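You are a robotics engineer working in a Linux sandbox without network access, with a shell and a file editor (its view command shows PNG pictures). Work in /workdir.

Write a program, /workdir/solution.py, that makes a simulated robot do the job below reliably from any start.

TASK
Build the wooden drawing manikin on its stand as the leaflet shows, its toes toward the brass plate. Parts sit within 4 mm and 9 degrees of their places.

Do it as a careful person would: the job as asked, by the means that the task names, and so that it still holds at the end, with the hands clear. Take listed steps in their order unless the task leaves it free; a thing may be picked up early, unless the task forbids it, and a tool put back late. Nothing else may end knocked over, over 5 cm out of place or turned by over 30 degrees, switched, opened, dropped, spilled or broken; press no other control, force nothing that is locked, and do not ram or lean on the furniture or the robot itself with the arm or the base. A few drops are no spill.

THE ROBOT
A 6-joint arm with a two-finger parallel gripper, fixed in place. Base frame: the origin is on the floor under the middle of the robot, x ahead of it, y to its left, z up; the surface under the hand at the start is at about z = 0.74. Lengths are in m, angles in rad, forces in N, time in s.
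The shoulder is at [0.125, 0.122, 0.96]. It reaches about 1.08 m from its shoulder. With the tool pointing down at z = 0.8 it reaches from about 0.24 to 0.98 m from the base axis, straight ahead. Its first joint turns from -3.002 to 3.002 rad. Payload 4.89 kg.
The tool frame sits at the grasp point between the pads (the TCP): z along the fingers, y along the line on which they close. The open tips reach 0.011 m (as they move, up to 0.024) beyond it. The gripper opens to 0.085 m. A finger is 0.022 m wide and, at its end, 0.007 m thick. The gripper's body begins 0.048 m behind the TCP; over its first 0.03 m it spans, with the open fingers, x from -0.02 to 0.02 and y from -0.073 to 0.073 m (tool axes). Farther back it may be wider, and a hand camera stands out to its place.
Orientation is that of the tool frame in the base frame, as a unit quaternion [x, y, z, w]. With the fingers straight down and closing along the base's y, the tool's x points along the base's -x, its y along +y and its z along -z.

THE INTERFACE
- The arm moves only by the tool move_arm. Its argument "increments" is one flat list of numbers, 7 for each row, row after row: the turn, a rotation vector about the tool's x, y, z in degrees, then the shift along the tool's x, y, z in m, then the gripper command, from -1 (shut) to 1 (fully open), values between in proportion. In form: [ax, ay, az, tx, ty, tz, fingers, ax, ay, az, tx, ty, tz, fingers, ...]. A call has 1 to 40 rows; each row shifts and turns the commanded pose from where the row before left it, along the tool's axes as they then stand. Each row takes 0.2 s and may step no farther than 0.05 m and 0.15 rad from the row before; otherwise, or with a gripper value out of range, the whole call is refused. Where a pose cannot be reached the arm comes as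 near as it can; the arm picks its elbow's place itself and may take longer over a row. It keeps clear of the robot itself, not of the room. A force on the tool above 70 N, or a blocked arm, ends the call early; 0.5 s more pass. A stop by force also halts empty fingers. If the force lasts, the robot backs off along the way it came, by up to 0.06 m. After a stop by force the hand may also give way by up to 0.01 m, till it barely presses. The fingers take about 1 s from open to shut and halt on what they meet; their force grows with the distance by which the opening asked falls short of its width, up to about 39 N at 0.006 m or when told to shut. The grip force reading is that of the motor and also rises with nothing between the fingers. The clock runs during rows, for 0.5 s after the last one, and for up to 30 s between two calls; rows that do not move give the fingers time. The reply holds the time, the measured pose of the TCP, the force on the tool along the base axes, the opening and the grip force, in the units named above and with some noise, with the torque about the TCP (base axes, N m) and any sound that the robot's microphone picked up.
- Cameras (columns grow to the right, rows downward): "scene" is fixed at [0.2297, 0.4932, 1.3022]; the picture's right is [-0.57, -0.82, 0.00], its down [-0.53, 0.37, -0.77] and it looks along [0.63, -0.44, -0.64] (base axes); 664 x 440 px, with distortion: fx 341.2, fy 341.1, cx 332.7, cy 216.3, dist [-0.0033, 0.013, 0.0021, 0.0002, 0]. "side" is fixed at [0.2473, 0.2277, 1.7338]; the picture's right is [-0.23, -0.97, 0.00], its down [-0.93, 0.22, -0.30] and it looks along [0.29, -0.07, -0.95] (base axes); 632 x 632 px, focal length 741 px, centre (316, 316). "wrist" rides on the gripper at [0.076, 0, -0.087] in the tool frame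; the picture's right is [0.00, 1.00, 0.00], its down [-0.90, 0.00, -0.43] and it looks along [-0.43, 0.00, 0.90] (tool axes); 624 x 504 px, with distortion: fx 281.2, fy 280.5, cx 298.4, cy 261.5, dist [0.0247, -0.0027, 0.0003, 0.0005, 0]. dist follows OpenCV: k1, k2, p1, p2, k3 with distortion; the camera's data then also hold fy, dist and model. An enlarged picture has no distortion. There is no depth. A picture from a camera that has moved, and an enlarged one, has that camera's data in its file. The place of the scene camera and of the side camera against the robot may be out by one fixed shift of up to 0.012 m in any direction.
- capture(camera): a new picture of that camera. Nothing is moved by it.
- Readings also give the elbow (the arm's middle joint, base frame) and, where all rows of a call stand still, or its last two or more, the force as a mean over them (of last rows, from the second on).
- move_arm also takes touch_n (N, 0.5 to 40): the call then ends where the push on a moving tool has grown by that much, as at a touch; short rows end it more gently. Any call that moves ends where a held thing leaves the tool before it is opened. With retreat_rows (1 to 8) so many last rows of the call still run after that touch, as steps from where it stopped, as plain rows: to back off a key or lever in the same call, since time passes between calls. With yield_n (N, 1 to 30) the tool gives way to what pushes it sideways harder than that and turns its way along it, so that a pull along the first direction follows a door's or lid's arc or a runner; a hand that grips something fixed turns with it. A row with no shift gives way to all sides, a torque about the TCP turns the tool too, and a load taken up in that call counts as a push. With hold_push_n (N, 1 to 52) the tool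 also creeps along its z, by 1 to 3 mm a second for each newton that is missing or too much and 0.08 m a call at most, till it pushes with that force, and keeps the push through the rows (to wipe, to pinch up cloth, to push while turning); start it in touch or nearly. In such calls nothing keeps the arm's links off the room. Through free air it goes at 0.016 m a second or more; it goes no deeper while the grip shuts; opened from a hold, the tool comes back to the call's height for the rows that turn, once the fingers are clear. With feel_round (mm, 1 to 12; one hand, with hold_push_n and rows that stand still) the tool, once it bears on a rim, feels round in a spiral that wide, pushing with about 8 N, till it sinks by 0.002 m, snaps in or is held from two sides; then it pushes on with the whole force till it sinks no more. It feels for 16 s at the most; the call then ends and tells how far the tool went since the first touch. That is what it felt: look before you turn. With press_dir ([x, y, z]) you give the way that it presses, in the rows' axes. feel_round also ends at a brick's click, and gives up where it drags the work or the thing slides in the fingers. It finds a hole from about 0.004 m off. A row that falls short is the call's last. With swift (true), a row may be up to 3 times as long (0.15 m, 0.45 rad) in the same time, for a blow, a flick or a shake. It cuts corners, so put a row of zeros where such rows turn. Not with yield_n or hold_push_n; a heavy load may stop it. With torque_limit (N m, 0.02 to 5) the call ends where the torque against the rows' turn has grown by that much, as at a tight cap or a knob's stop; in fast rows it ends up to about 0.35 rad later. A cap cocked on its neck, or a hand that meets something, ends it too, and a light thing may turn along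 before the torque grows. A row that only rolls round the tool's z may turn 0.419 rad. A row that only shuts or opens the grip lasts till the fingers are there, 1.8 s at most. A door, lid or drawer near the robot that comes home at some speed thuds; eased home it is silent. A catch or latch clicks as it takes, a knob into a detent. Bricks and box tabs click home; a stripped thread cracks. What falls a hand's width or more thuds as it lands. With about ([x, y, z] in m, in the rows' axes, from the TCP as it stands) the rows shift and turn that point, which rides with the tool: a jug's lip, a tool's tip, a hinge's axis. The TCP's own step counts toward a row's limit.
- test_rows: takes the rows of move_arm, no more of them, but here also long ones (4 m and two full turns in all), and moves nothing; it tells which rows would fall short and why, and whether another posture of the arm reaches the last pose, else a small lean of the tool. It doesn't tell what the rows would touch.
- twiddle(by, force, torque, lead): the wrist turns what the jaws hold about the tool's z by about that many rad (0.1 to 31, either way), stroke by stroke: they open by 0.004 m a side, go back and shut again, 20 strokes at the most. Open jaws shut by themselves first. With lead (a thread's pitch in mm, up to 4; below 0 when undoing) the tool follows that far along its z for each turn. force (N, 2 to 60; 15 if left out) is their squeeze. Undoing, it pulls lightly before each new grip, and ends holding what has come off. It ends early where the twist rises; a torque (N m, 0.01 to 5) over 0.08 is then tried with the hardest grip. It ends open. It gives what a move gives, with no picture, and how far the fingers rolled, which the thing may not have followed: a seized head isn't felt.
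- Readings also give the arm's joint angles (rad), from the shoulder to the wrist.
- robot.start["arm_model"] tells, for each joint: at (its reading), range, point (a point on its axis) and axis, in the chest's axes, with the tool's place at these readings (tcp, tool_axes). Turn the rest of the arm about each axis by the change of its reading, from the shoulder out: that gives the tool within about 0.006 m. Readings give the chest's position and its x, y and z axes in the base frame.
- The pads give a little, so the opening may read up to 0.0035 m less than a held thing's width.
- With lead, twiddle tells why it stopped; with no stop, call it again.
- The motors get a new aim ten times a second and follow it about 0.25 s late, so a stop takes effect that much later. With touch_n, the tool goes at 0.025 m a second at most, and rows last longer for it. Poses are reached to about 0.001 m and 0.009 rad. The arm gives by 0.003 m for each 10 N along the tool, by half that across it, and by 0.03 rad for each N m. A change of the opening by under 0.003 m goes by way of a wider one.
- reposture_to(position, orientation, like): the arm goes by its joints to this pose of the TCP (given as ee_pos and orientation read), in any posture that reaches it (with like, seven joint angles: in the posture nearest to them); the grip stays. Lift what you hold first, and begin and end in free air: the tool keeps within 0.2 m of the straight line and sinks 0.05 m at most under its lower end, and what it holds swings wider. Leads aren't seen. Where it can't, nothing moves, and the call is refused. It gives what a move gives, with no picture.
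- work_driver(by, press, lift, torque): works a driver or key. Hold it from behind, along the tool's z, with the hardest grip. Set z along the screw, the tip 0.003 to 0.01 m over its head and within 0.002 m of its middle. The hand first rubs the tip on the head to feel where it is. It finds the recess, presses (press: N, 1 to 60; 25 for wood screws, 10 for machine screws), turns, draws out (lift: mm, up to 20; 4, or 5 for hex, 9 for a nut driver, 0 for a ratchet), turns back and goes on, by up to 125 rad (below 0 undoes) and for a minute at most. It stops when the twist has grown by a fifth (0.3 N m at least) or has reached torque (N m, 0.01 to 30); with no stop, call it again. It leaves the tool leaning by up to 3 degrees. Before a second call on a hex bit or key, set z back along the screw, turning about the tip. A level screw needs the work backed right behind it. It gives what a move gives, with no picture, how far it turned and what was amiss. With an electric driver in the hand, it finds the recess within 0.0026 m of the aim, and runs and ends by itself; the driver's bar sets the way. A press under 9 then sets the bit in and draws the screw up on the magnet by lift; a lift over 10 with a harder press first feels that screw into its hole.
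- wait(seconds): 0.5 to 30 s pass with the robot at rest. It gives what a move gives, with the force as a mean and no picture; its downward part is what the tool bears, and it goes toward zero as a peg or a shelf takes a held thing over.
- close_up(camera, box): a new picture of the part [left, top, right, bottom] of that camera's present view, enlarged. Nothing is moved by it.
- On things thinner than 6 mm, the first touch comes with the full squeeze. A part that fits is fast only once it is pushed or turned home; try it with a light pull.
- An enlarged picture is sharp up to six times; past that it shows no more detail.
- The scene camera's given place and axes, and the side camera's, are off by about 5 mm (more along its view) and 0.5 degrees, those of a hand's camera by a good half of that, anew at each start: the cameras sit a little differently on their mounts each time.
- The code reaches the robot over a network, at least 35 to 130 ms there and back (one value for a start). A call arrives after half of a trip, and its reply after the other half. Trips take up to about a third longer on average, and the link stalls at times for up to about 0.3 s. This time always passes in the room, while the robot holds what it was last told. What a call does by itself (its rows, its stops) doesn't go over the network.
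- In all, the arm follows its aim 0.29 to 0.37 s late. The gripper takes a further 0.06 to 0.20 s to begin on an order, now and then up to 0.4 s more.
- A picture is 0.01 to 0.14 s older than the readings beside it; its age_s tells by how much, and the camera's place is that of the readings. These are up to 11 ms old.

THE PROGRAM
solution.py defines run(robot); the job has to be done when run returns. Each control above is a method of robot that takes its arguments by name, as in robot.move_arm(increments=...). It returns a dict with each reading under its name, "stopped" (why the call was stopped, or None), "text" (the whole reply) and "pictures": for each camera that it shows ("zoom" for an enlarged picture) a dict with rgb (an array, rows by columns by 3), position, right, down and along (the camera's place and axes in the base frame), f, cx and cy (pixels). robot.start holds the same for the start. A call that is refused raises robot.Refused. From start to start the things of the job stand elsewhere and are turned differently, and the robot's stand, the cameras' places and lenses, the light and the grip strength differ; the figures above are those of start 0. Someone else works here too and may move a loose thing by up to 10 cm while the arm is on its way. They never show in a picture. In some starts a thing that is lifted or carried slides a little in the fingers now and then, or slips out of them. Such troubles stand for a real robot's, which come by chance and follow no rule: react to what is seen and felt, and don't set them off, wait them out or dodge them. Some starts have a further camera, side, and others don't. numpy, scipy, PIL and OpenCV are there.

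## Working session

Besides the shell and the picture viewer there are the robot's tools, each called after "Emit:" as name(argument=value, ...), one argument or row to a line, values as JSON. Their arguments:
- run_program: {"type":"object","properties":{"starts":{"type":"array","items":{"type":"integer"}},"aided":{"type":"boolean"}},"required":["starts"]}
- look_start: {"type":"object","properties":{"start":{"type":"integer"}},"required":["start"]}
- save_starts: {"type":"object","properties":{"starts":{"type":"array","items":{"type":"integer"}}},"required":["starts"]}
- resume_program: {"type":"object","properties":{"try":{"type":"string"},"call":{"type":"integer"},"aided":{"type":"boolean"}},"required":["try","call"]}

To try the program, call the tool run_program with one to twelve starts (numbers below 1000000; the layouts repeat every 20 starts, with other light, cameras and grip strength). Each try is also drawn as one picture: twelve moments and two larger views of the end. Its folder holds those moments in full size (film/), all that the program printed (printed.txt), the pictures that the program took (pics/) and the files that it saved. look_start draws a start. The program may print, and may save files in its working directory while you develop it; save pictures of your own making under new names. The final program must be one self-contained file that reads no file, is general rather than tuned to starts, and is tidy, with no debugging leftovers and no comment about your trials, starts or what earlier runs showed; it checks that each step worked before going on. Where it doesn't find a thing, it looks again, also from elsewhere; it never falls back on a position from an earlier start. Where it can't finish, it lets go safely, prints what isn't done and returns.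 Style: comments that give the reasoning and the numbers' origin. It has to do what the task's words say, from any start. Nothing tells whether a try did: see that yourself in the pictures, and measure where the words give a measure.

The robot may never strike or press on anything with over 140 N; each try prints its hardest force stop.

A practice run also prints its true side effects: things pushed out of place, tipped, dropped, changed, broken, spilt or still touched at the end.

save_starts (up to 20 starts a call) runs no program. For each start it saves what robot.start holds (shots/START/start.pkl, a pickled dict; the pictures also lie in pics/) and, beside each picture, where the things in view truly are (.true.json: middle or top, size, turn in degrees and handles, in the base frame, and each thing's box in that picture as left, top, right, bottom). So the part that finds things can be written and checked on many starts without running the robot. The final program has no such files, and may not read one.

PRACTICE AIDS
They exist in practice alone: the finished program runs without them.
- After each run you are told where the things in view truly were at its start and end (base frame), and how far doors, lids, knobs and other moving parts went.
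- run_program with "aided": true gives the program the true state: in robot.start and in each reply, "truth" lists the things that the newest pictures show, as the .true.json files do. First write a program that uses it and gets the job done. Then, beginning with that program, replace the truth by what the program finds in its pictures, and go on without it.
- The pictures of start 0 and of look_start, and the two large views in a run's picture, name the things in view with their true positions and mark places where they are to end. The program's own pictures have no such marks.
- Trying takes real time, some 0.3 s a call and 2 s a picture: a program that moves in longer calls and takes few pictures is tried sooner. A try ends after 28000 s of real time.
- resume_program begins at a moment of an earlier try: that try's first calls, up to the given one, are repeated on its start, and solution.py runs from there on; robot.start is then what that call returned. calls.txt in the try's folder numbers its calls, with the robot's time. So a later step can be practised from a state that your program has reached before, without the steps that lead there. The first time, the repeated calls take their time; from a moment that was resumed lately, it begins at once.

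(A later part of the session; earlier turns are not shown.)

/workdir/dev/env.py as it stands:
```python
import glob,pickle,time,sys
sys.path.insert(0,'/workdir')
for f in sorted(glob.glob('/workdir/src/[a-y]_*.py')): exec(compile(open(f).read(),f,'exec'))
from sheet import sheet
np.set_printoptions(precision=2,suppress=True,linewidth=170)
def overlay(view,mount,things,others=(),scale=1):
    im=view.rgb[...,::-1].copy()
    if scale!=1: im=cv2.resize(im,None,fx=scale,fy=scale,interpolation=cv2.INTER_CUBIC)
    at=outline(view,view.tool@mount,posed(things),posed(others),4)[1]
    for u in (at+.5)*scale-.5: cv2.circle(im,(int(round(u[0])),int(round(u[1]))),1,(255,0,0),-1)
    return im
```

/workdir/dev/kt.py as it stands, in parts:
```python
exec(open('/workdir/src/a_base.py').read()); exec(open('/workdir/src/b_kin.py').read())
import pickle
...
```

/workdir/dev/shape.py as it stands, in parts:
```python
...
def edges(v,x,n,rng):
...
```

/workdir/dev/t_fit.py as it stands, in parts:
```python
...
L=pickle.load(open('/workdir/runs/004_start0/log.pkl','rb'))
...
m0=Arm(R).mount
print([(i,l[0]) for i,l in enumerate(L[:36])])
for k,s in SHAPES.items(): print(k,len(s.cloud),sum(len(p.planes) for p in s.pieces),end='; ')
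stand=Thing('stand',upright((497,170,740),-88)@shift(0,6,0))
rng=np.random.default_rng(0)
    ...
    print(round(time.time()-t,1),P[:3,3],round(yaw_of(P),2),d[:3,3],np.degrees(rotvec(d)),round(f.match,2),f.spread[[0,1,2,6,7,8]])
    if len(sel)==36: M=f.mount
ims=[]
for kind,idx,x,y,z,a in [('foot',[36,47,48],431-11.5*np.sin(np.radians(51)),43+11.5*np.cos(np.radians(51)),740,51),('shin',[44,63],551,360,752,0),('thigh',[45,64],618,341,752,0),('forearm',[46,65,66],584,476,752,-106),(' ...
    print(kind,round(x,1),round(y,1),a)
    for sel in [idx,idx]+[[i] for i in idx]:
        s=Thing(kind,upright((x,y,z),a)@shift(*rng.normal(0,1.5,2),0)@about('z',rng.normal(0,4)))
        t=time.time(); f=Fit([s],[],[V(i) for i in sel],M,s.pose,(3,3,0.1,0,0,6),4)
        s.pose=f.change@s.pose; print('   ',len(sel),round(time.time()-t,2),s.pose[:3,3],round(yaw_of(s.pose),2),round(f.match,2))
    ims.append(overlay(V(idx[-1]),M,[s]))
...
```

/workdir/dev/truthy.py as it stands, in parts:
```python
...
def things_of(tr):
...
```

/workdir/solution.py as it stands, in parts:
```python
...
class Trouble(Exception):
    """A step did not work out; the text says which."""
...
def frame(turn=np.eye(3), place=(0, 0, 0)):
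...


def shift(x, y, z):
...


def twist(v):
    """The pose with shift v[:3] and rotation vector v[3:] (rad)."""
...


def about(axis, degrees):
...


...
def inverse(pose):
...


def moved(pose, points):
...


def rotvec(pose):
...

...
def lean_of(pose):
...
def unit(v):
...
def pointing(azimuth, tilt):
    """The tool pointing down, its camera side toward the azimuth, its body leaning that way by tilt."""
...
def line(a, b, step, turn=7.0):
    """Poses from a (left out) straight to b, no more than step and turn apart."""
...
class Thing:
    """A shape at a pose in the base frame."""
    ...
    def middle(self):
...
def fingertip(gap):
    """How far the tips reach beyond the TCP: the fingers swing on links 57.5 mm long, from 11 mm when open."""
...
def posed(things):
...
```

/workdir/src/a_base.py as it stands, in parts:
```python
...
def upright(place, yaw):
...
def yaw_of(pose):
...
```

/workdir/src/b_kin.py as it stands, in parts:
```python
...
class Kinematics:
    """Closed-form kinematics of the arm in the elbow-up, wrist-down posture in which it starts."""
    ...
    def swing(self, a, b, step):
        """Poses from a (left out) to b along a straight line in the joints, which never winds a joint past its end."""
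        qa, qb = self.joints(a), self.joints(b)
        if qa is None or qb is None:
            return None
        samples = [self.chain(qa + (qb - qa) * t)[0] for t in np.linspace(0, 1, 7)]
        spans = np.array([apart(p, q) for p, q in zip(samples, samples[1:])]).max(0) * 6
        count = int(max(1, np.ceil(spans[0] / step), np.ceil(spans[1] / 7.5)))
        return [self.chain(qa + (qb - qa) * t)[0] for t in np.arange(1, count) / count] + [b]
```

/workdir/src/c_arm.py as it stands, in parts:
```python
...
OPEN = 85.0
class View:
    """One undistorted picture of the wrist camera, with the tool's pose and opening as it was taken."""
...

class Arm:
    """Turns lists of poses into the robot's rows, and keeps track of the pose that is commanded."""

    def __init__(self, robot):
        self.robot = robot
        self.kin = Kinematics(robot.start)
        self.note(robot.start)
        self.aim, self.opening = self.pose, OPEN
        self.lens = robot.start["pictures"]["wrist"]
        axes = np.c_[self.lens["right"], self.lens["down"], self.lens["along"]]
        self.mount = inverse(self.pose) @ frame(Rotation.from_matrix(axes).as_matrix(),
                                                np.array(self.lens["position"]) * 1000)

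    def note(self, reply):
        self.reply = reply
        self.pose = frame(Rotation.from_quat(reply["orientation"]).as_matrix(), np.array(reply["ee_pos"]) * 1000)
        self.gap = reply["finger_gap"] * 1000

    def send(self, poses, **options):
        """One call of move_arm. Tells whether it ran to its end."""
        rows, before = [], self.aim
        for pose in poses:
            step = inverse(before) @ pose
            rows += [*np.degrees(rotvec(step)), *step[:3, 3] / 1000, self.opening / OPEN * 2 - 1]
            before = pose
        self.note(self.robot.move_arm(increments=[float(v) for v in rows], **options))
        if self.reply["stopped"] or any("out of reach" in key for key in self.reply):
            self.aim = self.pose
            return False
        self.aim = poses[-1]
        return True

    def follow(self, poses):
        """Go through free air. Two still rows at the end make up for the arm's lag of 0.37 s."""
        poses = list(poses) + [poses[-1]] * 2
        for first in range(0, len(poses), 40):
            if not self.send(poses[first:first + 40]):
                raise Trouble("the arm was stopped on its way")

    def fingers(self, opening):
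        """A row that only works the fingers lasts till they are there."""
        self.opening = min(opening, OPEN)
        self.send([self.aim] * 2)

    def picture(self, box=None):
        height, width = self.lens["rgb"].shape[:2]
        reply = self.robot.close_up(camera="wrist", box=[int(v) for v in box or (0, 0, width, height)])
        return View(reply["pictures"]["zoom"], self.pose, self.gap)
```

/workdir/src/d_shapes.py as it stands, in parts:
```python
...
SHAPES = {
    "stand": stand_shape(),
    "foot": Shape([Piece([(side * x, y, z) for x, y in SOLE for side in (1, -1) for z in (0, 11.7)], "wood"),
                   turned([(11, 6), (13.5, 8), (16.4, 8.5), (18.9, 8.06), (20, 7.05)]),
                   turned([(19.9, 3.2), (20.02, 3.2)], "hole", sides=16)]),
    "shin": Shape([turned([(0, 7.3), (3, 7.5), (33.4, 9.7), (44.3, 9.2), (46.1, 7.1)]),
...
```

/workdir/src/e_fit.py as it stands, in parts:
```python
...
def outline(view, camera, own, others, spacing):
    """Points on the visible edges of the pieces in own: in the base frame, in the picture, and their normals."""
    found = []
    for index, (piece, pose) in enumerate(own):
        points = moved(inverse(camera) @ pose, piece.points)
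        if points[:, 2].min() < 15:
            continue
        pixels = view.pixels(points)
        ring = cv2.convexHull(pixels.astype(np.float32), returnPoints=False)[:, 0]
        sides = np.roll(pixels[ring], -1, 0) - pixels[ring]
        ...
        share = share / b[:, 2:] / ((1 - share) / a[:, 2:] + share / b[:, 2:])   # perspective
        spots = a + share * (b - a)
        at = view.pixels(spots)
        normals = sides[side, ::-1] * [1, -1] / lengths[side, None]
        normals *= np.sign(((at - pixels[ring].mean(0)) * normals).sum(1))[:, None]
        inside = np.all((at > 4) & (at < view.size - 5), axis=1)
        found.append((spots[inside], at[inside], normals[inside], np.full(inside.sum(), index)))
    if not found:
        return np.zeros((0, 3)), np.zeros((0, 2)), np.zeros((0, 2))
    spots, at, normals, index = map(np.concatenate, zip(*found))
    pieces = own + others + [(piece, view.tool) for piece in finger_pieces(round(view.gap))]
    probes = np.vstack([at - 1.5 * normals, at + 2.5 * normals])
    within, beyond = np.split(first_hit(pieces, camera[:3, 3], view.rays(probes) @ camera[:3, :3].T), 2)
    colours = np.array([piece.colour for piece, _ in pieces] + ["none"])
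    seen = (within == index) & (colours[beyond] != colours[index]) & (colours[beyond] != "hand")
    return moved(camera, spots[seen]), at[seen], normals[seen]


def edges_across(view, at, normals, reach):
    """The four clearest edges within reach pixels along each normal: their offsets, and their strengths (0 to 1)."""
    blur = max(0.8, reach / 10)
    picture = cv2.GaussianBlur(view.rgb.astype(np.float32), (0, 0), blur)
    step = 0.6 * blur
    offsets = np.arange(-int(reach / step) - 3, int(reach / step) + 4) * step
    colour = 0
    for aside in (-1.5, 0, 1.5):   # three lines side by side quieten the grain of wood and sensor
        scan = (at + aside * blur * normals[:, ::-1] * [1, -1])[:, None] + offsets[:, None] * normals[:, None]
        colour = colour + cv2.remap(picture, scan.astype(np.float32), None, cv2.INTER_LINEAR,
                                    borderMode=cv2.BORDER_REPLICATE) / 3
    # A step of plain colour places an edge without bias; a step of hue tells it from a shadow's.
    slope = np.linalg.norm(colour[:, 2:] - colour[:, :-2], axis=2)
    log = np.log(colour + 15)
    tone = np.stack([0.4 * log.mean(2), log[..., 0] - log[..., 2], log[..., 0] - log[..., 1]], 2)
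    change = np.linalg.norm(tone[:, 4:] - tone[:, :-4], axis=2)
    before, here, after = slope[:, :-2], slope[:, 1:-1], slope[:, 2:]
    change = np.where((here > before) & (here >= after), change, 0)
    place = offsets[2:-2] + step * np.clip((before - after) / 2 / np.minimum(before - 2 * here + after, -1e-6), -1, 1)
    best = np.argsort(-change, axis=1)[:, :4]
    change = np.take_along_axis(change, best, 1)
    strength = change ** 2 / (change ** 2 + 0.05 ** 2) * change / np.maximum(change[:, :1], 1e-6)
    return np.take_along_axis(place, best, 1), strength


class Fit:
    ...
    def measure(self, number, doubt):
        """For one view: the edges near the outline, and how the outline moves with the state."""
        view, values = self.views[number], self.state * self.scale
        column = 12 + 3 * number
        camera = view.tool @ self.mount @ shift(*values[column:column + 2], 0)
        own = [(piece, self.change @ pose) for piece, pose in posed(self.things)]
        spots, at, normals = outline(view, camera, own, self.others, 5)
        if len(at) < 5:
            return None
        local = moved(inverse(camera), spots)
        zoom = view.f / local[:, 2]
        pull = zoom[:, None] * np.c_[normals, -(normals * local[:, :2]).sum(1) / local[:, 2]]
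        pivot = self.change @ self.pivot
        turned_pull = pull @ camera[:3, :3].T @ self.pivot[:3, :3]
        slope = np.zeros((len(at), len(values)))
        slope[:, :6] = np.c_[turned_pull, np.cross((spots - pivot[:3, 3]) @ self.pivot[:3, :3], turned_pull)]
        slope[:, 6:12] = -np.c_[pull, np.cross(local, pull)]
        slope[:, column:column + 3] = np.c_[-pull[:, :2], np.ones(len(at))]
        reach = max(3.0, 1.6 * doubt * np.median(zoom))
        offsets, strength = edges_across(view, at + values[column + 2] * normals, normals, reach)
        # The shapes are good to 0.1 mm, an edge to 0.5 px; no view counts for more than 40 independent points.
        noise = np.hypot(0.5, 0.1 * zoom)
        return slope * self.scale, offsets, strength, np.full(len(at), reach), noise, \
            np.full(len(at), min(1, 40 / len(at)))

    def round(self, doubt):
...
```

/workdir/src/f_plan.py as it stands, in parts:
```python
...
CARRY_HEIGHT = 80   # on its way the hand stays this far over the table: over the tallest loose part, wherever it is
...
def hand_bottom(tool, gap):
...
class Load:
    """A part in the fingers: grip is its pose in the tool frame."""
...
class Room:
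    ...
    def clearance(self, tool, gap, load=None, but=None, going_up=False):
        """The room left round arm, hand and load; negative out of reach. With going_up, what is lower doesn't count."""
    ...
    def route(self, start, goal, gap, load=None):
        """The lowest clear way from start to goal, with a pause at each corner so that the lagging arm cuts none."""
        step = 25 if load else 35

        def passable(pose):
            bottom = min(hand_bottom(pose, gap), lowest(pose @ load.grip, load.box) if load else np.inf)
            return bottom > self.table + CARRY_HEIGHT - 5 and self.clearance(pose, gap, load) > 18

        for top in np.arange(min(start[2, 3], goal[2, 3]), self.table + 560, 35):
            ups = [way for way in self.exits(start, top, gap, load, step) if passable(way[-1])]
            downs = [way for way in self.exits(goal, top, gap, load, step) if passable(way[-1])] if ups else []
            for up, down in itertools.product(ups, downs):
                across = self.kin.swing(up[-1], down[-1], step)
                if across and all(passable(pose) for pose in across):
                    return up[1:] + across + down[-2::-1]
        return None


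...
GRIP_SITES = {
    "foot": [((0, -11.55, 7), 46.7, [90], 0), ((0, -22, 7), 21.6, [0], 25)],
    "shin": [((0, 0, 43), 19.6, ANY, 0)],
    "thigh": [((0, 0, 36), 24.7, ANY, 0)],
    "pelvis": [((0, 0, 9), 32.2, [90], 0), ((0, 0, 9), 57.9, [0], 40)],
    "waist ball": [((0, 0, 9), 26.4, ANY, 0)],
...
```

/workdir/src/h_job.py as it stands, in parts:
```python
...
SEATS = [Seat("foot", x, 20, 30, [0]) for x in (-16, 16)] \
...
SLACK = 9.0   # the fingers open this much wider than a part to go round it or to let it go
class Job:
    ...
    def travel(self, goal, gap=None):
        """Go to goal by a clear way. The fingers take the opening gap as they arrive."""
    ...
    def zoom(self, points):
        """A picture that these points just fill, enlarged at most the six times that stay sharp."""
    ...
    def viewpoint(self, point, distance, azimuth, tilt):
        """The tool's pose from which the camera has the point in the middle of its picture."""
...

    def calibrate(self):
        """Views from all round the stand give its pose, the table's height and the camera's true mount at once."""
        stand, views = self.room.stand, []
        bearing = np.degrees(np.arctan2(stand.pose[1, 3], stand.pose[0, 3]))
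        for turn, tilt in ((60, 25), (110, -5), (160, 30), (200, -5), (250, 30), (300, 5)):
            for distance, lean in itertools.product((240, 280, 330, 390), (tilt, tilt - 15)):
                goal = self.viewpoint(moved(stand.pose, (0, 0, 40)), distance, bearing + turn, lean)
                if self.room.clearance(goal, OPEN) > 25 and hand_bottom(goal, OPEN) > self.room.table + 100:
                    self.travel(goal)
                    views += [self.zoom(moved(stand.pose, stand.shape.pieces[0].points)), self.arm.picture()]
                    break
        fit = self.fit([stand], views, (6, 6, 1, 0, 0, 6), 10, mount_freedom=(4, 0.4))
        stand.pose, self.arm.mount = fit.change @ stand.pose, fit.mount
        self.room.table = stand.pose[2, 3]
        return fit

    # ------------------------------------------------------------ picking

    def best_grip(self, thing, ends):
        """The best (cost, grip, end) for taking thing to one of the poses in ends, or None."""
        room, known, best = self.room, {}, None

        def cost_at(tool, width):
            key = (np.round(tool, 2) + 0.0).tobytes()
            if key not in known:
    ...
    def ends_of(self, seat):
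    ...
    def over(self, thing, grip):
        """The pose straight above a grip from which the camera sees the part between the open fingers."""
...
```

```bash
cd /workdir; python3 - <<'E'
s=open('src/e_fit.py').read()
s=s.replace('''    """Points on the visible edges of the pieces in own: in the base frame, in the picture, and their normals."""''','''    """Points on the visible edges of the pieces in own: in the base frame, in the picture, normals, colours."""''')
s=s.replace("return np.zeros((0, 3)), np.zeros((0, 2)), np.zeros((0, 2))","return np.zeros((0, 3)), np.zeros((0, 2)), np.zeros((0, 2)), []")
s=s.replace("at[seen], normals[seen]\n","at[seen], normals[seen], colours[index[seen]]\n")
s=s.replace("def edges_across(view, at, normals, reach):",'''def tones(rgb):
    """Yellowness, redness and brightness. Pale wood is yellow by 20 to 35 in light or shade; the rest by about 0."""
    return rgb @ np.array([[-0.6, 1, 1 / 3], [1.6, -1, 1 / 3], [-1, 0, 1 / 3]], np.float32)


# How much it speaks for a colour's edge that its inside is yellower, redder, brighter; or less so than its outside.
# This keeps an outline off the rim of the shadow next to it, which is the sharper edge in brightness alone.
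EDGE_SIGNS = {"wood": (1, 0, 0.12, 0, 0, 0.02), "brass": (1, 0, 0.12, 0, 0, 0.02), "dark": (0, 1, 0.02, 0.5, 0, 0.04),
              "hole": (0, 0, 0.03, 0.3, 0, 0.3), "steel": (0, 0, 0.15, 0.5, 0.5, 0.15),
              "blue": (0, 0, 0.02, 0.3, 1, 0.1)}


def edges_across(view, at, normals, colours, reach):''')
a=s.index("    # A step of plain colour"); b=s.index("    before, here, after")
s=s[:a]+'''    slope = np.linalg.norm(colour[:, 2:] - colour[:, :-2], axis=2)
    inward = tones(colour[:, :-4] - colour[:, 4:])
    signs = np.array([EDGE_SIGNS[name] for name in colours])
    change = (np.maximum(np.dstack([inward, -inward]), 0) * signs[:, None]).sum(2)
'''+s[b:]
s=s.replace("0.05 ** 2) * change","3 ** 2) * change")
s=s.replace("spots, at, normals = outline(","spots, at, normals, colours = outline(").replace("* normals, normals, reach)","* normals, normals, colours, reach)")
open('src/e_fit.py','w').write(s)
s=open('dev/t_fit.py').read()
s=s.replace("print([(i,l[0]) for i,l in enumerate(L[:36])])\n","").replace("for k,s in SHAPES.items(): print(k,len(s.cloud),sum(len(p.planes) for p in s.pieces),end='; ')\n","")
s=s.replace("M=f.mount","M=f.mount; dz=P[2,3]-740").replace("upright((x,y,z),a)","upright((x,y,z+dz),a)").replace("[idx,idx]+","[idx]+")
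s=s.replace("print('   ',len(sel),round(time.time()-t,2),s.pose[:3,3],round(yaw_of(s.pose),2),round(f.match,2))","ref=s.pose if len(sel)>1 else ref; print(s.pose[:2,3]-ref[:2,3],round(f.match,2),end=' | ')").replace("print(kind,round(x,1),round(y,1),a)","print('\\n',kind,end=' ')")
open('dev/t_fit.py','w').write(s)
E
python3 dev/t_fit.py
```

```text
5.0 [502.75 170.02 740.19] -88.06 [-1.19 -1.23  1.57] [ 0.04  0.09 -0.18] 0.9 [0.03 0.03 0.12 0.08 0.16 0.12]
0.7 [502.77 170.06 740.26] -88.11 [-0.92 -0.89  1.61] [ 0.08  0.05 -0.14] 0.93 [0.08 0.08 0.26 0.21 0.35 0.27]
0.7 [502.73 170.05 740.4 ] -87.96 [-1.29 -0.82  1.34] [ 0.09  0.11 -0.22] 0.96 [0.09 0.08 0.29 0.19 0.4  0.29]
0.6 [502.83 169.95 740.93] -88.2 [-0.71 -0.21  1.16] [ 0.12  0.01 -0.07] 0.91 [0.1  0.09 0.4  0.32 0.58 0.42]

 foot [0. 0.] 0.91 | [-0.25 -0.18] 0.98 | [0.57 0.48] 0.93 | [-0.35  0.51] 0.81 | 
 shin [0. 0.] 0.87 | [0.03 0.05] 0.87 | [-0.23 -0.01] 0.88 | 
 thigh [0. 0.] 0.92 | [-0.   -0.05] 0.96 | [-0.21  0.25] 0.86 | 
 forearm [0. 0.] 0.95 | [0.24 0.09] 0.98 | [-0.64 -0.16] 0.91 | [-0.08  0.21] 0.99 | 
 head [0. 0.] 0.95 | [-0.44  0.26] 0.96 | [-0.38 -0.4 ] 0.92 | [0.49 0.24] 0.93 | 
 waist ball [0. 0.] 0.95 | [-0.07  0.36] 0.99 | [-0.32 -0.91] 0.92 | [-0.15 -0.18] 0.95 | 
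 pelvis [0. 0.] 0.88 | [-0.27 -0.12] 1.0 | [ 0.28 -0.09] 0.86 | [-0.51  0.47] 0.78 | 
 chest [0. 0.] 0.86 | [ 0.01 -0.03] 0.99 | [-0.1  -0.03] 0.76 | [-0.02  0.18] 0.86 | 
 upper arm [0. 0.] 0.96 | [-0.06  0.15] 0.99 | [-0.25 -0.18] 0.96 | [ 0.22 -0.01] 0.93 | 
```

```bash
cd /workdir; python3 - <<'E'
s=open('src/c_arm.py').read()
a=s.index('class Arm:')
s=s[:a]+'''class Arm:
    """Turns lists of poses into the robot's rows, and keeps track of the pose that is commanded."""

    # The arm stays within 1 mm and 0.009 rad of its aim, about evenly spread.
    SCATTER = np.diag([0.5 ** 2] * 3 + [0.004 ** 2] * 3)

    def __init__(self, robot):
        self.robot = robot
        self.kin = Kinematics(robot.start)
        self.note(robot.start)
        self.aim, self.aim_doubt, self.opening = self.pose, self.SCATTER, OPEN
        self.lens = robot.start["pictures"]["wrist"]
        axes = np.c_[self.lens["right"], self.lens["down"], self.lens["along"]]
        self.mount = inverse(self.pose) @ frame(Rotation.from_matrix(axes).as_matrix(),
                                                np.array(self.lens["position"]) * 1000)

    def note(self, reply):
        self.pose = frame(Rotation.from_quat(reply["orientation"]).as_matrix(), np.array(reply["ee_pos"]) * 1000)
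        self.gap = reply["finger_gap"] * 1000
        self.force = np.array(reply.get("mean force", reply["force"]))

    def send(self, poses, **options):
        """One call of move_arm. Tells how it ended: "done", "touch", or in the robot's own words."""
        rows, before = [], self.aim
        for pose in poses:
            step = inverse(before) @ pose
            rows += [*np.degrees(rotvec(step)), *step[:3, 3] / 1000, self.opening / OPEN * 2 - 1]
            before = pose
        reply = self.robot.move_arm(increments=[float(v) for v in rows], **options)
        self.note(reply)
        stopped = reply["stopped"] or next((key for key in reply if "out of reach" in key), None)
        if not stopped:
            back = inverse(poses[-1]) @ self.aim
            carry = np.kron(np.eye(2), back[:3, :3])
            carry[:3, 3:] = np.cross(back[:3, 3], back[:3, :3].T).T
            self.aim, self.aim_doubt = poses[-1], carry @ self.aim_doubt @ carry.T + 0.03 * self.SCATTER
            return "done"
        if "as much as was asked" in stopped:
            # After a touch the aim lies on the rows' line, as far along as the tool got.
            way = unit(poses[-1][:3, 3] - self.aim[:3, 3])
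            self.aim = shift(*way * (way @ (self.pose[:3, 3] - self.aim[:3, 3]))) @ self.aim
            return "touch"
        self.aim, self.aim_doubt = self.pose, 4 * self.SCATTER
        return stopped

    def follow(self, poses):
        """Go through free air. Two still rows at the end make up for the arm's lag of 0.37 s."""
        poses = list(poses) + [poses[-1]] * 2
        for first in range(0, len(poses), 40):
            ending = self.send(poses[first:first + 40])
            if ending != "done":
                raise Trouble(f"the arm did not arrive ({ending})")
        # Rows are steps from an aim that no reading gives, so a Kalman filter learns it from the poses reached.
        miss = inverse(self.aim) @ self.pose
        gain = self.aim_doubt @ np.linalg.inv(self.aim_doubt + self.SCATTER)
        self.aim = self.aim @ twist(gain @ np.r_[miss[:3, 3], rotvec(miss)])
        self.aim_doubt = (np.eye(6) - gain) @ self.aim_doubt

    def go(self, goal, step=20):
        self.follow(line(self.aim, goal, step))

    def feel(self, goal, force, step=4):
        """Go straight to goal, unless the push on the tool grows by force (N) first. Tells whether it touched."""
        poses = line(self.aim, goal, step) + [goal] * 2
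        for first in range(0, len(poses), 40):
            ending = self.send(poses[first:first + 40], touch_n=force)
            if ending == "touch":
                return True
            if ending != "done":
                raise Trouble(f"the arm did not arrive ({ending})")
        return False

    def rest(self):
        """Stand still for the mean force, which is three times as steady as one reading."""
        self.note(self.robot.wait(seconds=0.5))

    def fingers(self, opening):
        """A row that only works the fingers lasts till they are there."""
        self.opening = min(opening, OPEN)
        self.send([self.aim])

    def picture(self, box=None):
        height, width = self.lens["rgb"].shape[:2]
        reply = self.robot.close_up(camera="wrist", box=[int(v) for v in box or (0, 0, width, height)])
        return View(reply["pictures"]["zoom"], self.pose, self.gap)

'''
open('src/c_arm.py','w').write(s)
s=open('src/f_plan.py').read()
s=s.replace("step = 25 if load else 35","step = 35 if load else 45")
open('src/f_plan.py','w').write(s)
s=open('src/b_kin.py').read()
s=s.replace("spans[1] / 7.5","spans[1] / 8")
open('src/b_kin.py','w').write(s)

s=open('src/h_job.py').read()
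a=s.index('    def calibrate'); b=s.index('    # ------------------------------------------------------------ picking')
s=s[:a]+'''    def view_stand(self):
        """Pictures of the stand from all round, steep and flat in turn."""
        stand, views = self.room.stand, []
        bearing = np.degrees(np.arctan2(stand.pose[1, 3], stand.pose[0, 3]))
        for turn, tilt in ((60, 25), (120, -10), (180, 30), (240, -10), (300, 25)):
            for distance, lean in itertools.product((230, 280, 330, 390), (tilt, tilt - 15)):
                goal = self.viewpoint(moved(stand.pose, (0, 0, 40)), distance, bearing + turn, lean)
                if self.room.clearance(goal, OPEN) > 25 and hand_bottom(goal, OPEN) > self.room.table + 100:
                    self.travel(goal)
                    views += [self.zoom(moved(stand.pose, stand.shape.pieces[0].points)), self.arm.picture()]
                    break
        return views

    def calibrate(self, views, height_doubt):
        """The views of the stand give its pose and the camera's true mount at once."""
        stand = self.room.stand
        fit = self.fit([stand], views, (6, 6, height_doubt, 0, 0, 6), 8, mount_freedom=(4, 0.4))
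        stand.pose, self.arm.mount = fit.change @ stand.pose, fit.mount
        return fit

    def free_spots(self, room_needed):
        """Places on the table with that much room round them, in among the things and so well inside its edges."""
        things = [thing for thing in self.room.things if thing.kind != "leaflet"]
        spots = np.array([(a.middle[:2] * t + b.middle[:2] * (1 - t)) for a, b in itertools.combinations(things, 2)
                          for t in (0.3, 0.5, 0.7)])
        clouds = np.vstack([moved(thing.pose, thing.shape.cloud[::7])[:, :2] for thing in self.room.things])
        room = np.array([np.linalg.norm(clouds - spot, axis=1).min() for spot in spots])
        return [np.r_[spots[i], self.room.table] for i in np.argsort(-room) if room[i] > room_needed]

    def touch_table(self):
        """Pictures leave the table's height 0.5 mm in doubt, which a slanting view doubles; a fingertip doesn't."""
        arm, room = self.arm, self.room
        for spot in self.free_spots(20):
            down = shift(*spot) @ shift(0, 0, fingertip(0)) @ pointing(np.degrees(np.arctan2(spot[1], spot[0])) + 180, 0)
            if room.clearance(shift(0, 0, 2) @ down, 0) > 10:
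                self.travel(shift(0, 0, CARRY_HEIGHT) @ down, 0)
                if not arm.feel(shift(0, 0, -4) @ down, 3):
                    break
                arm.feel(shift(0, 0, -1) @ arm.aim, 5)   # to be sure that it still bears on the table
                height = hand_bottom(arm.pose, 0)
                arm.go(shift(0, 0, CARRY_HEIGHT) @ down)
                return height if abs(height - room.table) < 3 else None
        return None

'''+s[b:]
s+='''
    def pick(self, thing, grip):
        arm = self.arm
        self.travel(self.over(thing, grip), grip.width + SLACK)
        fit = self.fit([thing], [self.zoom(moved(thing.pose, thing.shape.corners))], (3, 3, 0.05, 0, 0, 4), 3)
        if fit.match < 0.55:
            raise Trouble(f"the {thing.kind} is not where it was")
        thing.pose = fit.change @ thing.pose
        above, tool = self.over(thing, grip), thing.pose @ grip.tool
        arm.go(above)
        if arm.feel(tool, 6):
            arm.go(above)
            raise Trouble(f"something is in the way round the {thing.kind}")
        arm.fingers(0)
        if abs(arm.gap - grip.width) > 3:
            arm.fingers(grip.width + SLACK)
            arm.go(above)
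            raise Trouble(f"the fingers missed the {thing.kind}")
        # The pads centre the part between them and turn it square; along them it stays where it stood.
        x, _, z = (inverse(arm.pose) @ thing.pose @ grip.tool)[:3, 3]
        self.load = Load(thing, shift(x, 0, z) @ inverse(grip.tool), arm.gap)
        arm.go(shift(0, 0, 16) @ arm.aim, 4)   # slowly off the rack's peg

    # ------------------------------------------------------------ fitting a part

    def check_load(self):
        """See how the part lies in the fingers now."""
        arm, load = self.arm, self.load
        thing = load.thing
        thing.pose = arm.pose @ load.grip
        view = self.zoom(moved(thing.pose, thing.shape.corners))
        pivot = upright(moved(arm.pose, (0, 0, 10)), yaw_of(arm.pose @ about("x", 180)))
        fit = self.fit([thing], [view], (0.5, 0.4, 0.15, 1, 0.5, 1.5), 2, pivot)
        thing.pose = fit.change @ thing.pose
        load.grip = inverse(arm.pose) @ thing.pose
        return fit

    def check_stand(self, end, plunge):
        """See where the stand and what is on it are now; end is the seat that matters."""
        near = moved(end, [(x, y, z) for x in (-25, 25) for y in (-25, 25) for z in (plunge - 35, plunge)])
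        fit = self.fit(self.built, [self.zoom(near), self.arm.picture()], (1, 1, 0.05, 0, 0, 0.5), 2)
        for thing in self.built:
            thing.pose = fit.change @ thing.pose
        return fit

    def insert(self, end, plunge):
        """Lower the part onto its seat, giving way to what the chamfers tell. Tells whether it got there."""
        arm, grip = self.arm, self.load.grip
        seated = end @ inverse(grip)
        entry = shift(0, 0, plunge + 2.5) @ seated
        along, across = unit(seated[:3, 0] * [1, 1, 0]), unit(seated[:3, 1] * [1, 1, 0])

        def height():
            return (arm.pose @ grip)[2, 3] - end[2, 3]

        # A chamfer catches 1.6 mm of error. The camera is least sure along its own view, so that is tried first.
        for a, b in ((0, 0), (1.6, 0), (-1.6, 0), (0, 1.5), (0, -1.5), (3, 0), (-3, 0),
                     (1.6, 1.6), (-1.6, 1.6), (1.6, -1.6), (-1.6, -1.6)):
            arm.go(shift(*along * a + across * b) @ entry, 5)
            push = 3.5
            for _ in range(10):
                touched = arm.feel(shift(0, 0, end[2, 3] - (arm.aim @ grip)[2, 3] - 2) @ arm.aim, push, 2)
                if height() < 0.9:
                    return True
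                arm.rest()
                sideways = arm.force * [1, 1, 0]
                if np.linalg.norm(sideways) > 0.7 + 0.15 * abs(arm.force[2]):
                    # The arm gives 0.15 mm for each newton; a little more gets it off the chamfer.
                    arm.send([shift(*unit(sideways) * min(0.35 + 0.15 * np.linalg.norm(sideways), 1)) @ arm.aim])
                elif push < 7:
                    push = 7
                else:
                    break
            if height() < plunge - 3:
                return False
            arm.go(shift(0, 0, entry[2, 3] - arm.aim[2, 3]) @ arm.aim, 5)
        return False

    def place(self, seat, yaw, width):
        arm, thing = self.arm, self.load.thing

        def end():
            return self.room.stand.pose @ seat.pose @ about("z", yaw)

        self.travel(shift(0, 0, seat.plunge + 15) @ end() @ inverse(self.load.grip))
        self.check_load()
        self.check_stand(end(), seat.plunge)
        if not self.insert(end(), seat.plunge):
            raise Trouble("did not go in")
        arm.fingers(width + SLACK)
        self.load, thing.pose = None, end()
        self.built.append(thing)
        arm.go(shift(0, 0, 35) @ arm.aim, 9)
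        fit = self.fit([thing], [self.zoom(moved(thing.pose, thing.shape.corners))], (0.2, 0.2, 2, 0.5, 0.5, 2), 2)
'''
open('src/h_job.py','w').write(s)
E
cat > dev/dbg.py <<'E'
import pickle,time,sys
np.set_printoptions(precision=2,suppress=True,linewidth=200)
LOG=open('log.txt','w',buffering=1); T0=time.time(); NP=[0]; NC=[0]; REC=open('fits.pkl','wb')
def log(*a): print(f'[{time.time()-T0:.0f} #{NC[0]}]',*a,file=LOG)
def overlay(view,mount,things,others=(),scale=1):
    im=view.rgb[...,::-1].copy()
    at=outline(view,view.tool@mount,posed(things),posed(others),4)[1]
    for u in at: cv2.circle(im,(int(round(u[0])),int(round(u[1]))),1,(255,0,0),-1)
    return im
def save(name,im):
    NP[0]+=1; cv2.imwrite(f'ov_{NP[0]:03d}_{name.replace(" ","_")}.jpg',im)
def d6(T): return np.r_[T[:3,3],np.degrees(rotvec(T))]
def packv(v): return dict(rgb=cv2.imencode('.png',v.rgb)[1],f=v.f,cx=v.centre[0]+.5,cy=v.centre[1]+.5,tool=v.tool,gap=v.gap)
_fit=Job.fit
def fit_dbg(self,things,views,freedom,doubt,pivot=None,**k):
    f=_fit(self,things,views,freedom,doubt,pivot,**k); who=sys._getframe(1).f_code.co_name
    now=[Thing(t.kind,f.change@t.pose) for t in things]; others=[t for t in self.room.things if t not in things and t.kind!='leaflet']
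    save(who+'_'+things[-1].kind,overlay(views[0],f.mount,now,others))
    log(f'fit{NP[0]}',who,things[0].kind,d6(inverse(f.pivot)@f.change@f.pivot),'match %.2f'%f.match,f.points,*([d6(inverse(self.arm.mount)@f.mount)] if k.get('mount_freedom') else []))
    pickle.dump(dict(n=NP[0],who=who,things=[(t.kind,t.pose) for t in things],others=[(t.kind,t.pose) for t in others],views=[packv(v) for v in views],mount=self.arm.mount,pivot=f.pivot,freedom=freedom,doubt=doubt,k=k),REC); REC.flush()
    return f
Job.fit=fit_dbg
KNOWN={'stopped','text','time_s','ee_pos','orientation','force','ft_torque','finger_gap','finger_force','joint angles','elbow','chest position','chest axes','pictures','truth','mean force',"joints allow a turn about the tool's z of"}
class Spy:
    def __init__(s,r): s.r=r; s.start=r.start; s.Refused=r.Refused; s.job=None; s.end=None
    def __getattr__(s,n):
        def call(**k):
            r=getattr(s.r,n)(**k); NC[0]+=1; s.last=r
            odd={a:b for a,b in r.items() if a not in KNOWN}
            if 'ee_pos' in r:
                who=sys._getframe(1); names=[]
                while who and len(names)<5: names.append(who.f_code.co_name); who=who.f_back
                j=s.job; P=frame(Rotation.from_quat(r['orientation']).as_matrix(),np.array(r['ee_pos'])*1000)
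                stop=r['stopped'] and ('TOUCH' if 'as much as' in r['stopped'] else r['stopped'])
                if 'insert' in names and s.end is not None:
                    Rz=s.job.room.stand.pose[:3,:3]
                    log('   ',names[1],Rz.T@((P@j.load.grip)[:3,3]-s.end[:3,3]),'F',Rz.T@r.get('mean force',r['force']),stop or '',odd or '')
                elif stop or odd or names[1]=='fingers' or 'pick' in names[:4]: log('   ',*names[1:4],'gap',round(r['finger_gap']*1000,1),'F',r['force'],'z',r['ee_pos'][2],stop or '',odd or '')
            return r
        return call
_init=Job.__init__
def init_dbg(self,robot):
    spy=Spy(robot); _init(self,spy); spy.job=self
Job.__init__=init_dbg
_insert=Job.insert
def insert_dbg(self,end,*a):
    self.arm.robot.end=end; r=_insert(self,end,*a); log('insert ->',r); return r
Job.insert=insert_dbg
E
cat > dev/exp1.py <<'E'
def run(robot):
    j=Job(robot); arm=j.arm; room=j.room
    room.things=things_of(robot.start['truth']); room.stand=st=[t for t in room.things if t.kind=='stand'][0]
    up=arm.aim.copy(); up[2,3]=1100; arm.go(up,40)
    views=j.view_stand(); m0=arm.mount; j.calibrate(views,1); z=j.touch_table(); log('table',z,st.pose[2,3])
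    st.pose[2,3]=room.table=z; arm.mount=m0; j.calibrate(views,.1)
    loose=[t for t in room.things if t.kind in GRIP_SITES]; j.built=[st]
    for t in room.things:
        if t is not st: t.pose=shift(0,0,room.table-740)@t.pose
    for seat in SEATS:
        c=[(j.best_grip(t,j.ends_of(seat)),t) for t in loose if t.kind==seat.kind]
        (cost,g,end),t=min([x for x in c if x[0]],key=lambda x:x[0][0]); loose.remove(t)
        log('=====',seat.kind,'cost',round(cost),'tilt',round(lean_of(g.tool@about('x',180))))
        j.pick(t,g); j.place(seat,yaw_of(inverse(st.pose)@end),g.width)
    j.travel(shift(0,0,100)@arm.aim)
E
cat src/[a-y]_*.py dev/truthy.py dev/dbg.py dev/exp1.py > solution.py; python3 -m py_compile solution.py
```

```text
(no output)
```

Emit:
run_program(
  starts=[0],
  aided=true,
)

```text
start 0: the program crashed; ended at 384 s after 179 calls; force stops 0; side effects: mk waist is still touched; picture: runs/010_start0/film.png
truly, at the start (base frame, m): manikin stand middle [0.497, 0.17, 0.856], turned -88.0 degrees; manikin foot middle [0.431, 0.043, 0.75], turned 51.0 degrees; manikin foot middle [0.324, 0.052, 0.75], turned 56.0 degrees; manikin shin middle [0.551, 0.36, 0.786], turned -106.0 degrees; manikin shin middle [0.651, 0.457, 0.786], turned -106.0 degrees; manikin thigh middle [0.635, 0.399, 0.787], turned -106.0 degrees; manikin thigh middle [0.618, 0.341, 0.787], turned -106.0 degrees; manikin pelvis middle [0.523, -0.206, 0.754], turned -27.0 degrees; manikin waist ball middle [0.625, -0.061, 0.749], turned 112.0 degrees; manikin chest middle [0.616, 0.099, 0.773], turned -75.0 degrees; manikin head middle [0.551, -0.002, 0.76], turned 165.0 degrees; manikin upper arm middle [0.49, -0.069, 0.752], turned -86.0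 degrees; manikin forearm middle [0.584, 0.476, 0.784], turned -106.0 degrees; manikin upper arm middle [0.35, -0.089, 0.752], turned -107.0 degrees; manikin forearm middle [0.568, 0.418, 0.784], turned -106.0 degrees; leaflet middle [0.789, -0.051, 0.873], turned -93.0 degrees
truly, at the end (base frame, m): manikin stand middle [0.497, 0.17, 0.856], turned -88.0 degrees; manikin foot middle [0.491, 0.186, 0.77], turned -88.0 degrees; manikin foot middle [0.492, 0.154, 0.77], turned -88.0 degrees; manikin shin middle [0.504, 0.154, 0.814], turned -145.0 degrees; manikin shin middle [0.503, 0.186, 0.814], turned -147.0 degrees; manikin thigh middle [0.503, 0.186, 0.873], turned -150.0 degrees; manikin thigh middle [0.504, 0.154, 0.873], turned -133.0 degrees; manikin pelvis middle [0.503, 0.17, 0.912], turned 92.0 degrees; manikin waist ball middle [0.502, 0.17, 0.98], turned 74.0 degrees; manikin chest middle [0.616, 0.099, 0.773], turned -75.0 degrees; manikin head middle [0.551, -0.002, 0.76], turned 165.0 degrees; manikin upper arm middle [0.49, -0.069, 0.752], turned -86.0 degrees; manikin forearm middle [0.584, 0.476, 0.784], turned -106.0 degrees; manikin upper arm middle [0.35, -0.089, 0.752], turned -107.0 degrees; manikin forearm middle [0.568, 0.418, 0.784], turned -106.0 degrees; peg board middle [0.601, 0.409, 0.749], turned -106.0 degrees
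Traceback (most recent call last):
  File "solution.py", line 1083, in run
    j.pick(t,g); j.place(seat,yaw_of(inverse(st.pose)@end),g.width)
                 ~~~~~~~^^^^^^^^^^^^^^^^^^^^^^^^^^^^^^^^^^^^^^^^^^^
  File "solution.py", line 1004, in place
    raise Trouble("did not go in")
<run_path>.Trouble: did not go in
```

```bash
cd /workdir; d=$(ls -d runs/* | tail -1); cut -c1-170 $d/log.txt | grep -v 'follow go pick\|follow travel pick' | head -210
```

```text
[30 #16] fit1 calibrate stand [-0.18 -0.18  0.15  0.    0.    0.  ] match 0.84 3805 [-0.98 -1.18  1.69  0.05  0.07 -0.16]
[35 #18]     fingers travel touch_table gap 0.0 F [-0.3, -0.1, -0.1] z 0.8443  
[38 #19]     feel touch_table run gap 0.0 F [-1.1, 0.1, 0.3] z 0.764 TOUCH {'stopped in row 23': "the force on the tool changed by as much as was asked; the commanded pos
[41 #21] table 739.7262046523705 740.1457738159329
[42 #21] fit2 calibrate stand [-0.02 -0.    0.12  0.    0.   -0.  ] match 0.84 3805 [-1.   -1.27  1.94  0.05  0.07 -0.17]
[43 #21] ===== foot cost 29 tilt 30
[47 #23]     fingers travel pick gap 56.2 F [-0.4, 0.8, -0.2] z 0.8439  
[48 #24] fit3 pick foot [ 0.5   0.58 -0.03  0.    0.   -0.15] match 0.82 299
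[51 #26]     feel pick run gap 56.2 F [0.0, 0.2, -0.1] z 0.7663  
[54 #27]     fingers pick run gap 46.9 F [0.0, 0.5, 0.1] z 0.7664  
[74 #30] fit4 check_load foot [-0.73  0.02 -0.21 -0.07 -0.93  0.55] match 1.00 231
[77 #32] fit5 check_stand stand [-0.05 -0.76 -0.    0.    0.   -0.21] match 0.85 515
[80 #33]     follow [-1.07  0.16 33.05] F [ 0.04 -0.   -0.09]  
[82 #34]     feel [-1.18  0.13 29.94] F [-0.46  1.22  0.1 ] TOUCH {'stopped in row 4': "the force on the tool changed by as much as was asked; the commanded pose now lies
[83 #35]     insert [-1.18  0.03 29.94] F [-0.13  0.36  0.38]  
[89 #36]     feel [0.18 0.41 0.22] F [1.11 0.17 0.6 ] TOUCH {'stopped in row 17': "the force on the tool changed by as much as was asked; the commanded pose now lies on t
[89 #36] insert -> True
[90 #37]     fingers place run gap 55.5 F [-0.6, 0.0, -0.3] z 0.7868  
[93 #39] fit6 place foot [ 0.17  0.1  -0.51  0.44  0.1  -0.67] match 0.98 171
[93 #39] ===== foot cost 29 tilt 30
[97 #41]     fingers travel pick gap 55.5 F [-0.4, -0.4, -0.1] z 0.8444  
[98 #42] fit7 pick foot [-0.3   0.09 -0.01  0.    0.    0.67] match 0.69 300
[102 #44]     feel pick run gap 55.5 F [0.5, 0.7, -0.5] z 0.7664  
[104 #45]     fingers pick run gap 47.1 F [0.4, 0.2, -0.8] z 0.7665  
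[126 #49] fit8 check_load foot [-1.21  0.04 -0.14  0.29 -1.24 -0.69] match 0.98 232
[130 #51] fit9 check_stand stand [ 0.24  0.54 -0.01  0.    0.   -0.1 ] match 0.79 590
[134 #52]     follow [-0.4   0.25 32.08] F [-0.04  0.22 -0.18]  
[136 #53]     feel [ 0.43  1.13 29.58] F [-0.02 -0.8  -0.3 ] TOUCH {'stopped in row 4': "the force on the tool changed by as much as was asked; the commanded pose now lie
[138 #54]     insert [ 0.33  1.13 29.58] F [0.16 0.06 0.39]  
[141 #55]     feel [ 0.53  1.13 29.58] F [ 0.47 -0.91  0.4 ] TOUCH {'stopped in row 3': "the force on the tool changed by as much as was asked; the commanded pose now lie
[143 #56]     insert [ 0.43  1.13 29.58] F [0.09 0.19 0.52]  
[145 #57]     follow [-0.17  1.25 32.38] F [-0.21  0.03  0.04]  
[147 #58]     follow [ 1.49 -0.   32.48] F [ 0.12 -0.26 -0.03]  
[150 #59]     feel [ 1.6   0.19 29.88] F [-0.39  0.41  0.2 ] TOUCH {'stopped in row 4': "the force on the tool changed by as much as was asked; the commanded pose now lie
[152 #60]     insert [ 1.5   0.1  29.88] F [-0.25  0.26  0.37]  
[155 #61]     feel [ 1.6   0.09 29.88] F [ 0.19 -0.51  0.9 ] TOUCH {'stopped in row 3': "the force on the tool changed by as much as was asked; the commanded pose now lie
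[156 #62]     insert [ 1.6   0.09 29.88] F [0.06 0.07 0.16]  
[158 #63]     follow [ 1.69 -0.01 32.68] F [-0.07  0.05 -0.25]  
[160 #64]     follow [-2.5   0.46 32.68] F [0.19 0.04 0.36]  
[167 #65]     feel [-1.2   0.22  4.28] F [-0.19  0.51 -0.3 ] TOUCH {'stopped in row 17': "the force on the tool changed by as much as was asked; the commanded pose now li
[169 #66]     insert [-1.2   0.22  4.28] F [0.06 0.17 0.05]  
[173 #67]     feel [-1.5   0.23 -0.12] F [ 0.79 -1.64  4.61] TOUCH {'stopped in row 6': "the force on the tool changed by as much as was asked; the commanded pose now lie
[173 #67] insert -> True
[174 #68]     fingers place run gap 55.6 F [0.0, -0.2, 0.6] z 0.7865  
[177 #70] fit10 place foot [ 0.18  0.37  0.29 -0.52  0.15 -0.58] match 0.86 192
[184 #70] ===== shin cost 27 tilt 30
[197 #72]     fingers travel pick gap 28.4 F [-0.5, 0.1, 0.0] z 0.8613  
[198 #73] fit11 pick shin [ 0.61 -0.75 -0.    0.    0.   -1.53] match 0.97 191
[202 #75]     feel pick run gap 28.4 F [0.0, 0.2, 0.3] z 0.7998  
[204 #76]     fingers pick run gap 19.3 F [-0.2, -0.2, -0.4] z 0.7999  
[214 #79] fit12 check_load shin [-0.04  0.04  0.03  0.35  0.06 -0.23] match 0.88 102
[217 #81] fit13 check_stand stand [-0.07 -0.6  -0.01  0.    0.   -0.14] match 0.84 661
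[219 #82]     follow [-0.24  0.61 12.03] F [-0.39  0.23 -0.16]  
[222 #83]     feel [-0.16  0.1   0.03] F [ 0.29 -0.31  1.3 ] TOUCH {'stopped in row 9': "the force on the tool changed by as much as was asked; the commanded pose now lie
[222 #83] insert -> True
[223 #84]     fingers place run gap 28.3 F [0.4, 0.2, 0.2] z 0.828  
[226 #86] fit14 place shin [ 0.05  0.08 -0.21  0.02 -0.03 -0.3 ] match 0.96 138
[229 #86] ===== shin cost 27 tilt 30
[238 #89]     fingers travel pick gap 28.3 F [0.4, 1.0, 0.4] z 0.8611  
[240 #90] fit15 pick shin [ 0.22  0.48 -0.    0.    0.   -2.44] match 0.93 191
[244 #92]     feel pick run gap 28.3 F [-0.2, 0.2, 1.4] z 0.8  
[246 #93]     fingers pick run gap 19.2 F [0.3, 0.1, -1.0] z 0.8  
[261 #96] fit16 check_load shin [-0.16  0.01  0.06 -0.34 -0.14  0.07] match 0.97 101
[264 #98] fit17 check_stand stand [-0.02  1.33 -0.    0.    0.    0.65] match 0.84 660
[266 #99]     follow [ 0.25  0.25 12.25] F [ 0.06 -0.03 -0.14]  
[270 #100]     feel [ 0.01 -0.04 -0.05] F [-0.5   0.02  1.3 ] TOUCH {'stopped in row 9': "the force on the tool changed by as much as was asked; the commanded pose now li
[270 #100] insert -> True
[272 #101]     fingers place run gap 28.3 F [-0.2, 0.7, -0.2] z 0.828  
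[275 #103] fit18 place shin [ 0.02 -0.03 -0.17 -0.21 -0.2  -0.8 ] match 0.95 128
[279 #103] ===== thigh cost 23 tilt 30
[288 #105]     fingers travel pick gap 33.6 F [0.4, -0.4, -0.2] z 0.8626  
[290 #106] fit19 pick thigh [ 0.07 -0.6  -0.02  0.    0.    1.84] match 0.88 248
[294 #108]     feel pick run gap 33.6 F [-0.2, -0.3, -0.5] z 0.7924  
[295 #109]     fingers pick run gap 23.9 F [-0.7, -0.4, 0.9] z 0.7926  
[303 #112] fit20 check_load thigh [-0.36  0.16  0.03 -0.03  0.05  0.07] match 0.74 109
[306 #114] fit21 check_stand stand [ 0.1  -0.8   0.    0.    0.   -0.67] match 0.87 780
[308 #115]     follow [ 0.54  0.03 12.82] F [ 0.15  0.02 -0.08]  
[312 #116]     feel [0.26 0.64 0.02] F [ 0.76 -1.32  0.4 ] TOUCH {'stopped in row 9': "the force on the tool changed by as much as was asked; the commanded pose now lies 
[312 #116] insert -> True
[313 #117]     fingers place run gap 33.7 F [0.5, 0.2, -0.6] z 0.8787  
[316 #119] fit22 place thigh [-0.05  0.03 -0.18  0.31  0.03 -0.9 ] match 0.94 211
[319 #119] ===== thigh cost 22 tilt 30
[328 #121]     fingers travel pick gap 33.7 F [0.1, 0.7, -0.3] z 0.8628  
[329 #122] fit23 pick thigh [ 0.05  0.98 -0.02  0.    0.   -0.49] match 0.95 240
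[333 #124]     feel pick run gap 33.7 F [0.4, -1.0, 0.2] z 0.7932  
[335 #125]     fingers pick run gap 23.3 F [0.1, 0.0, 0.1] z 0.7934  
[349 #128] fit24 check_load thigh [-2.48  0.03  0.41 -0.27  1.1  -0.19] match 0.50 115
[352 #130] fit25 check_stand stand [0.03 0.93 0.02 0.   0.   0.36] match 0.85 799
[354 #131]     follow [-0.54  0.64 12.21] F [ 0.07  0.07 -0.33]  
[356 #132]     feel [-0.69  0.88  7.31] F [-0.62 -0.58  1.2 ] TOUCH {'stopped in row 5': "the force on the tool changed by as much as was asked; the commanded pose now li
[358 #133]     insert [-0.64  0.84  7.31] F [ 0.2  -0.44  0.41]  
[362 #134]     feel [0.37 0.89 7.41] F [-0.02 -0.6   1.  ] TOUCH {'stopped in row 4': "the force on the tool changed by as much as was asked; the commanded pose now lies 
[364 #135]     insert [-0.27 -0.07  7.31] F [0.01 0.08 0.72]  
[366 #136]     follow [-0.17 -0.09 12.01] F [ 0.02 -0.18  0.12]  
[368 #137]     follow [ 1.24  0.16 12.11] F [ 0.12 -0.33 -0.07]  
[370 #138]     feel [1.25 0.46 7.21] F [-0.13 -0.8   0.1 ] TOUCH {'stopped in row 6': "the force on the tool changed by as much as was asked; the commanded pose now lies 
[372 #139]     insert [1.35 0.46 7.21] F [0.07 0.24 0.63]  
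[374 #140]     feel [1.56 0.75 7.21] F [-0.22 -0.49  0.7 ] TOUCH {'stopped in row 3': "the force on the tool changed by as much as was asked; the commanded pose now lies 
[376 #141]     insert [1.57 0.85 7.21] F [-0.3  -0.31  0.74]  
[379 #142]     follow [ 1.25  0.26 11.91] F [-0.3  -0.14 -0.35]  
[380 #143]     follow [-1.47 -0.23 12.61] F [-0.33  0.07 -0.03]  
[384 #144]     feel [-1.56  0.27 -1.69] F [ 0.19 -0.23 -0.21]  
[384 #144] insert -> True
[385 #145]     fingers place run gap 33.6 F [-0.5, 0.0, 0.9] z 0.8776  
[388 #147] fit26 place thigh [ 0.11 -0.02 -0.22 -0.02 -0.09  0.17] match 0.94 216
[388 #147] ===== pelvis cost 24 tilt 30
[394 #149]     fingers travel pick gap 41.8 F [0.1, -0.4, 0.9] z 0.8449  
[395 #150] fit27 pick pelvis [-0.58  0.12  0.    0.    0.   -0.48] match 1.00 243
[399 #152]     feel pick run gap 41.8 F [0.2, 1.1, -0.3] z 0.7672  
[402 #153]     fingers pick run gap 31.8 F [0.3, -0.2, 0.5] z 0.7673  
[418 #156] fit28 check_load pelvis [-1.25  0.02  0.09  0.05 -4.26 -0.12] match 0.95 173
[421 #158] fit29 check_stand stand [ 0.21 -0.54  0.    0.    0.    0.07] match 1.00 100
[424 #159]     follow [-0.1  -0.23 78.11] F [-0.38 -0.15 -0.53]  
[443 #160]     feel [-0.19 -0.31  0.01] F [2.62 0.41 0.5 ] TOUCH {'stopped in row 40': "the force on the tool changed by as much as was asked; the commanded pose now lies
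[443 #160] insert -> True
[446 #161]     fingers place run gap 40.8 F [-0.7, -0.2, 0.5] z 0.9254  
[449 #163] fit30 place pelvis [-0.23 -0.02  0.13  0.17 -0.19 -0.1 ] match 0.98 195
[451 #163] ===== waist ball cost 4 tilt 0
[457 #165]     fingers travel pick gap 35.8 F [-0.1, -1.2, 0.0] z 0.8433  
[459 #166] fit31 pick waist ball [-0.42  0.1   0.01  0.    0.    0.39] match 0.97 193
[463 #168]     feel pick run gap 35.8 F [1.2, 0.2, 0.2] z 0.7656  
[464 #169]     fingers pick run gap 26.7 F [-0.3, -0.4, -0.3] z 0.7657  
[475 #172] fit32 check_load waist ball [-1.56  0.13  0.47  0.6   0.2  -0.83] match 0.57 220
[478 #174] fit33 check_stand stand [-0.44  0.1  -0.    0.    0.    0.08] match 0.93 477
[480 #175]     follow [-0.79 -0.03 49.47] F [-0.13  0.16 -0.03]  
[484 #176]     feel [ 0.11  0.04 43.07] F [ 0.2  -0.01  0.9 ] TOUCH {'stopped in row 6': "the force on the tool changed by as much as was asked; the commanded pose now li
[487 #177]     insert [ 0.11  0.04 43.27] F [0.33 0.2  0.4 ]  
[494 #178]     feel [ 0.21  0.09 43.07] F [ 0.39 -0.41  0.9 ] TOUCH {'stopped in row 4': "the force on the tool changed by as much as was asked; the commanded pose now li
[497 #179]     insert [ 0.21  0.09 43.17] F [ 0.17 -0.32  0.8 ]  
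[497 #179] insert -> False
```

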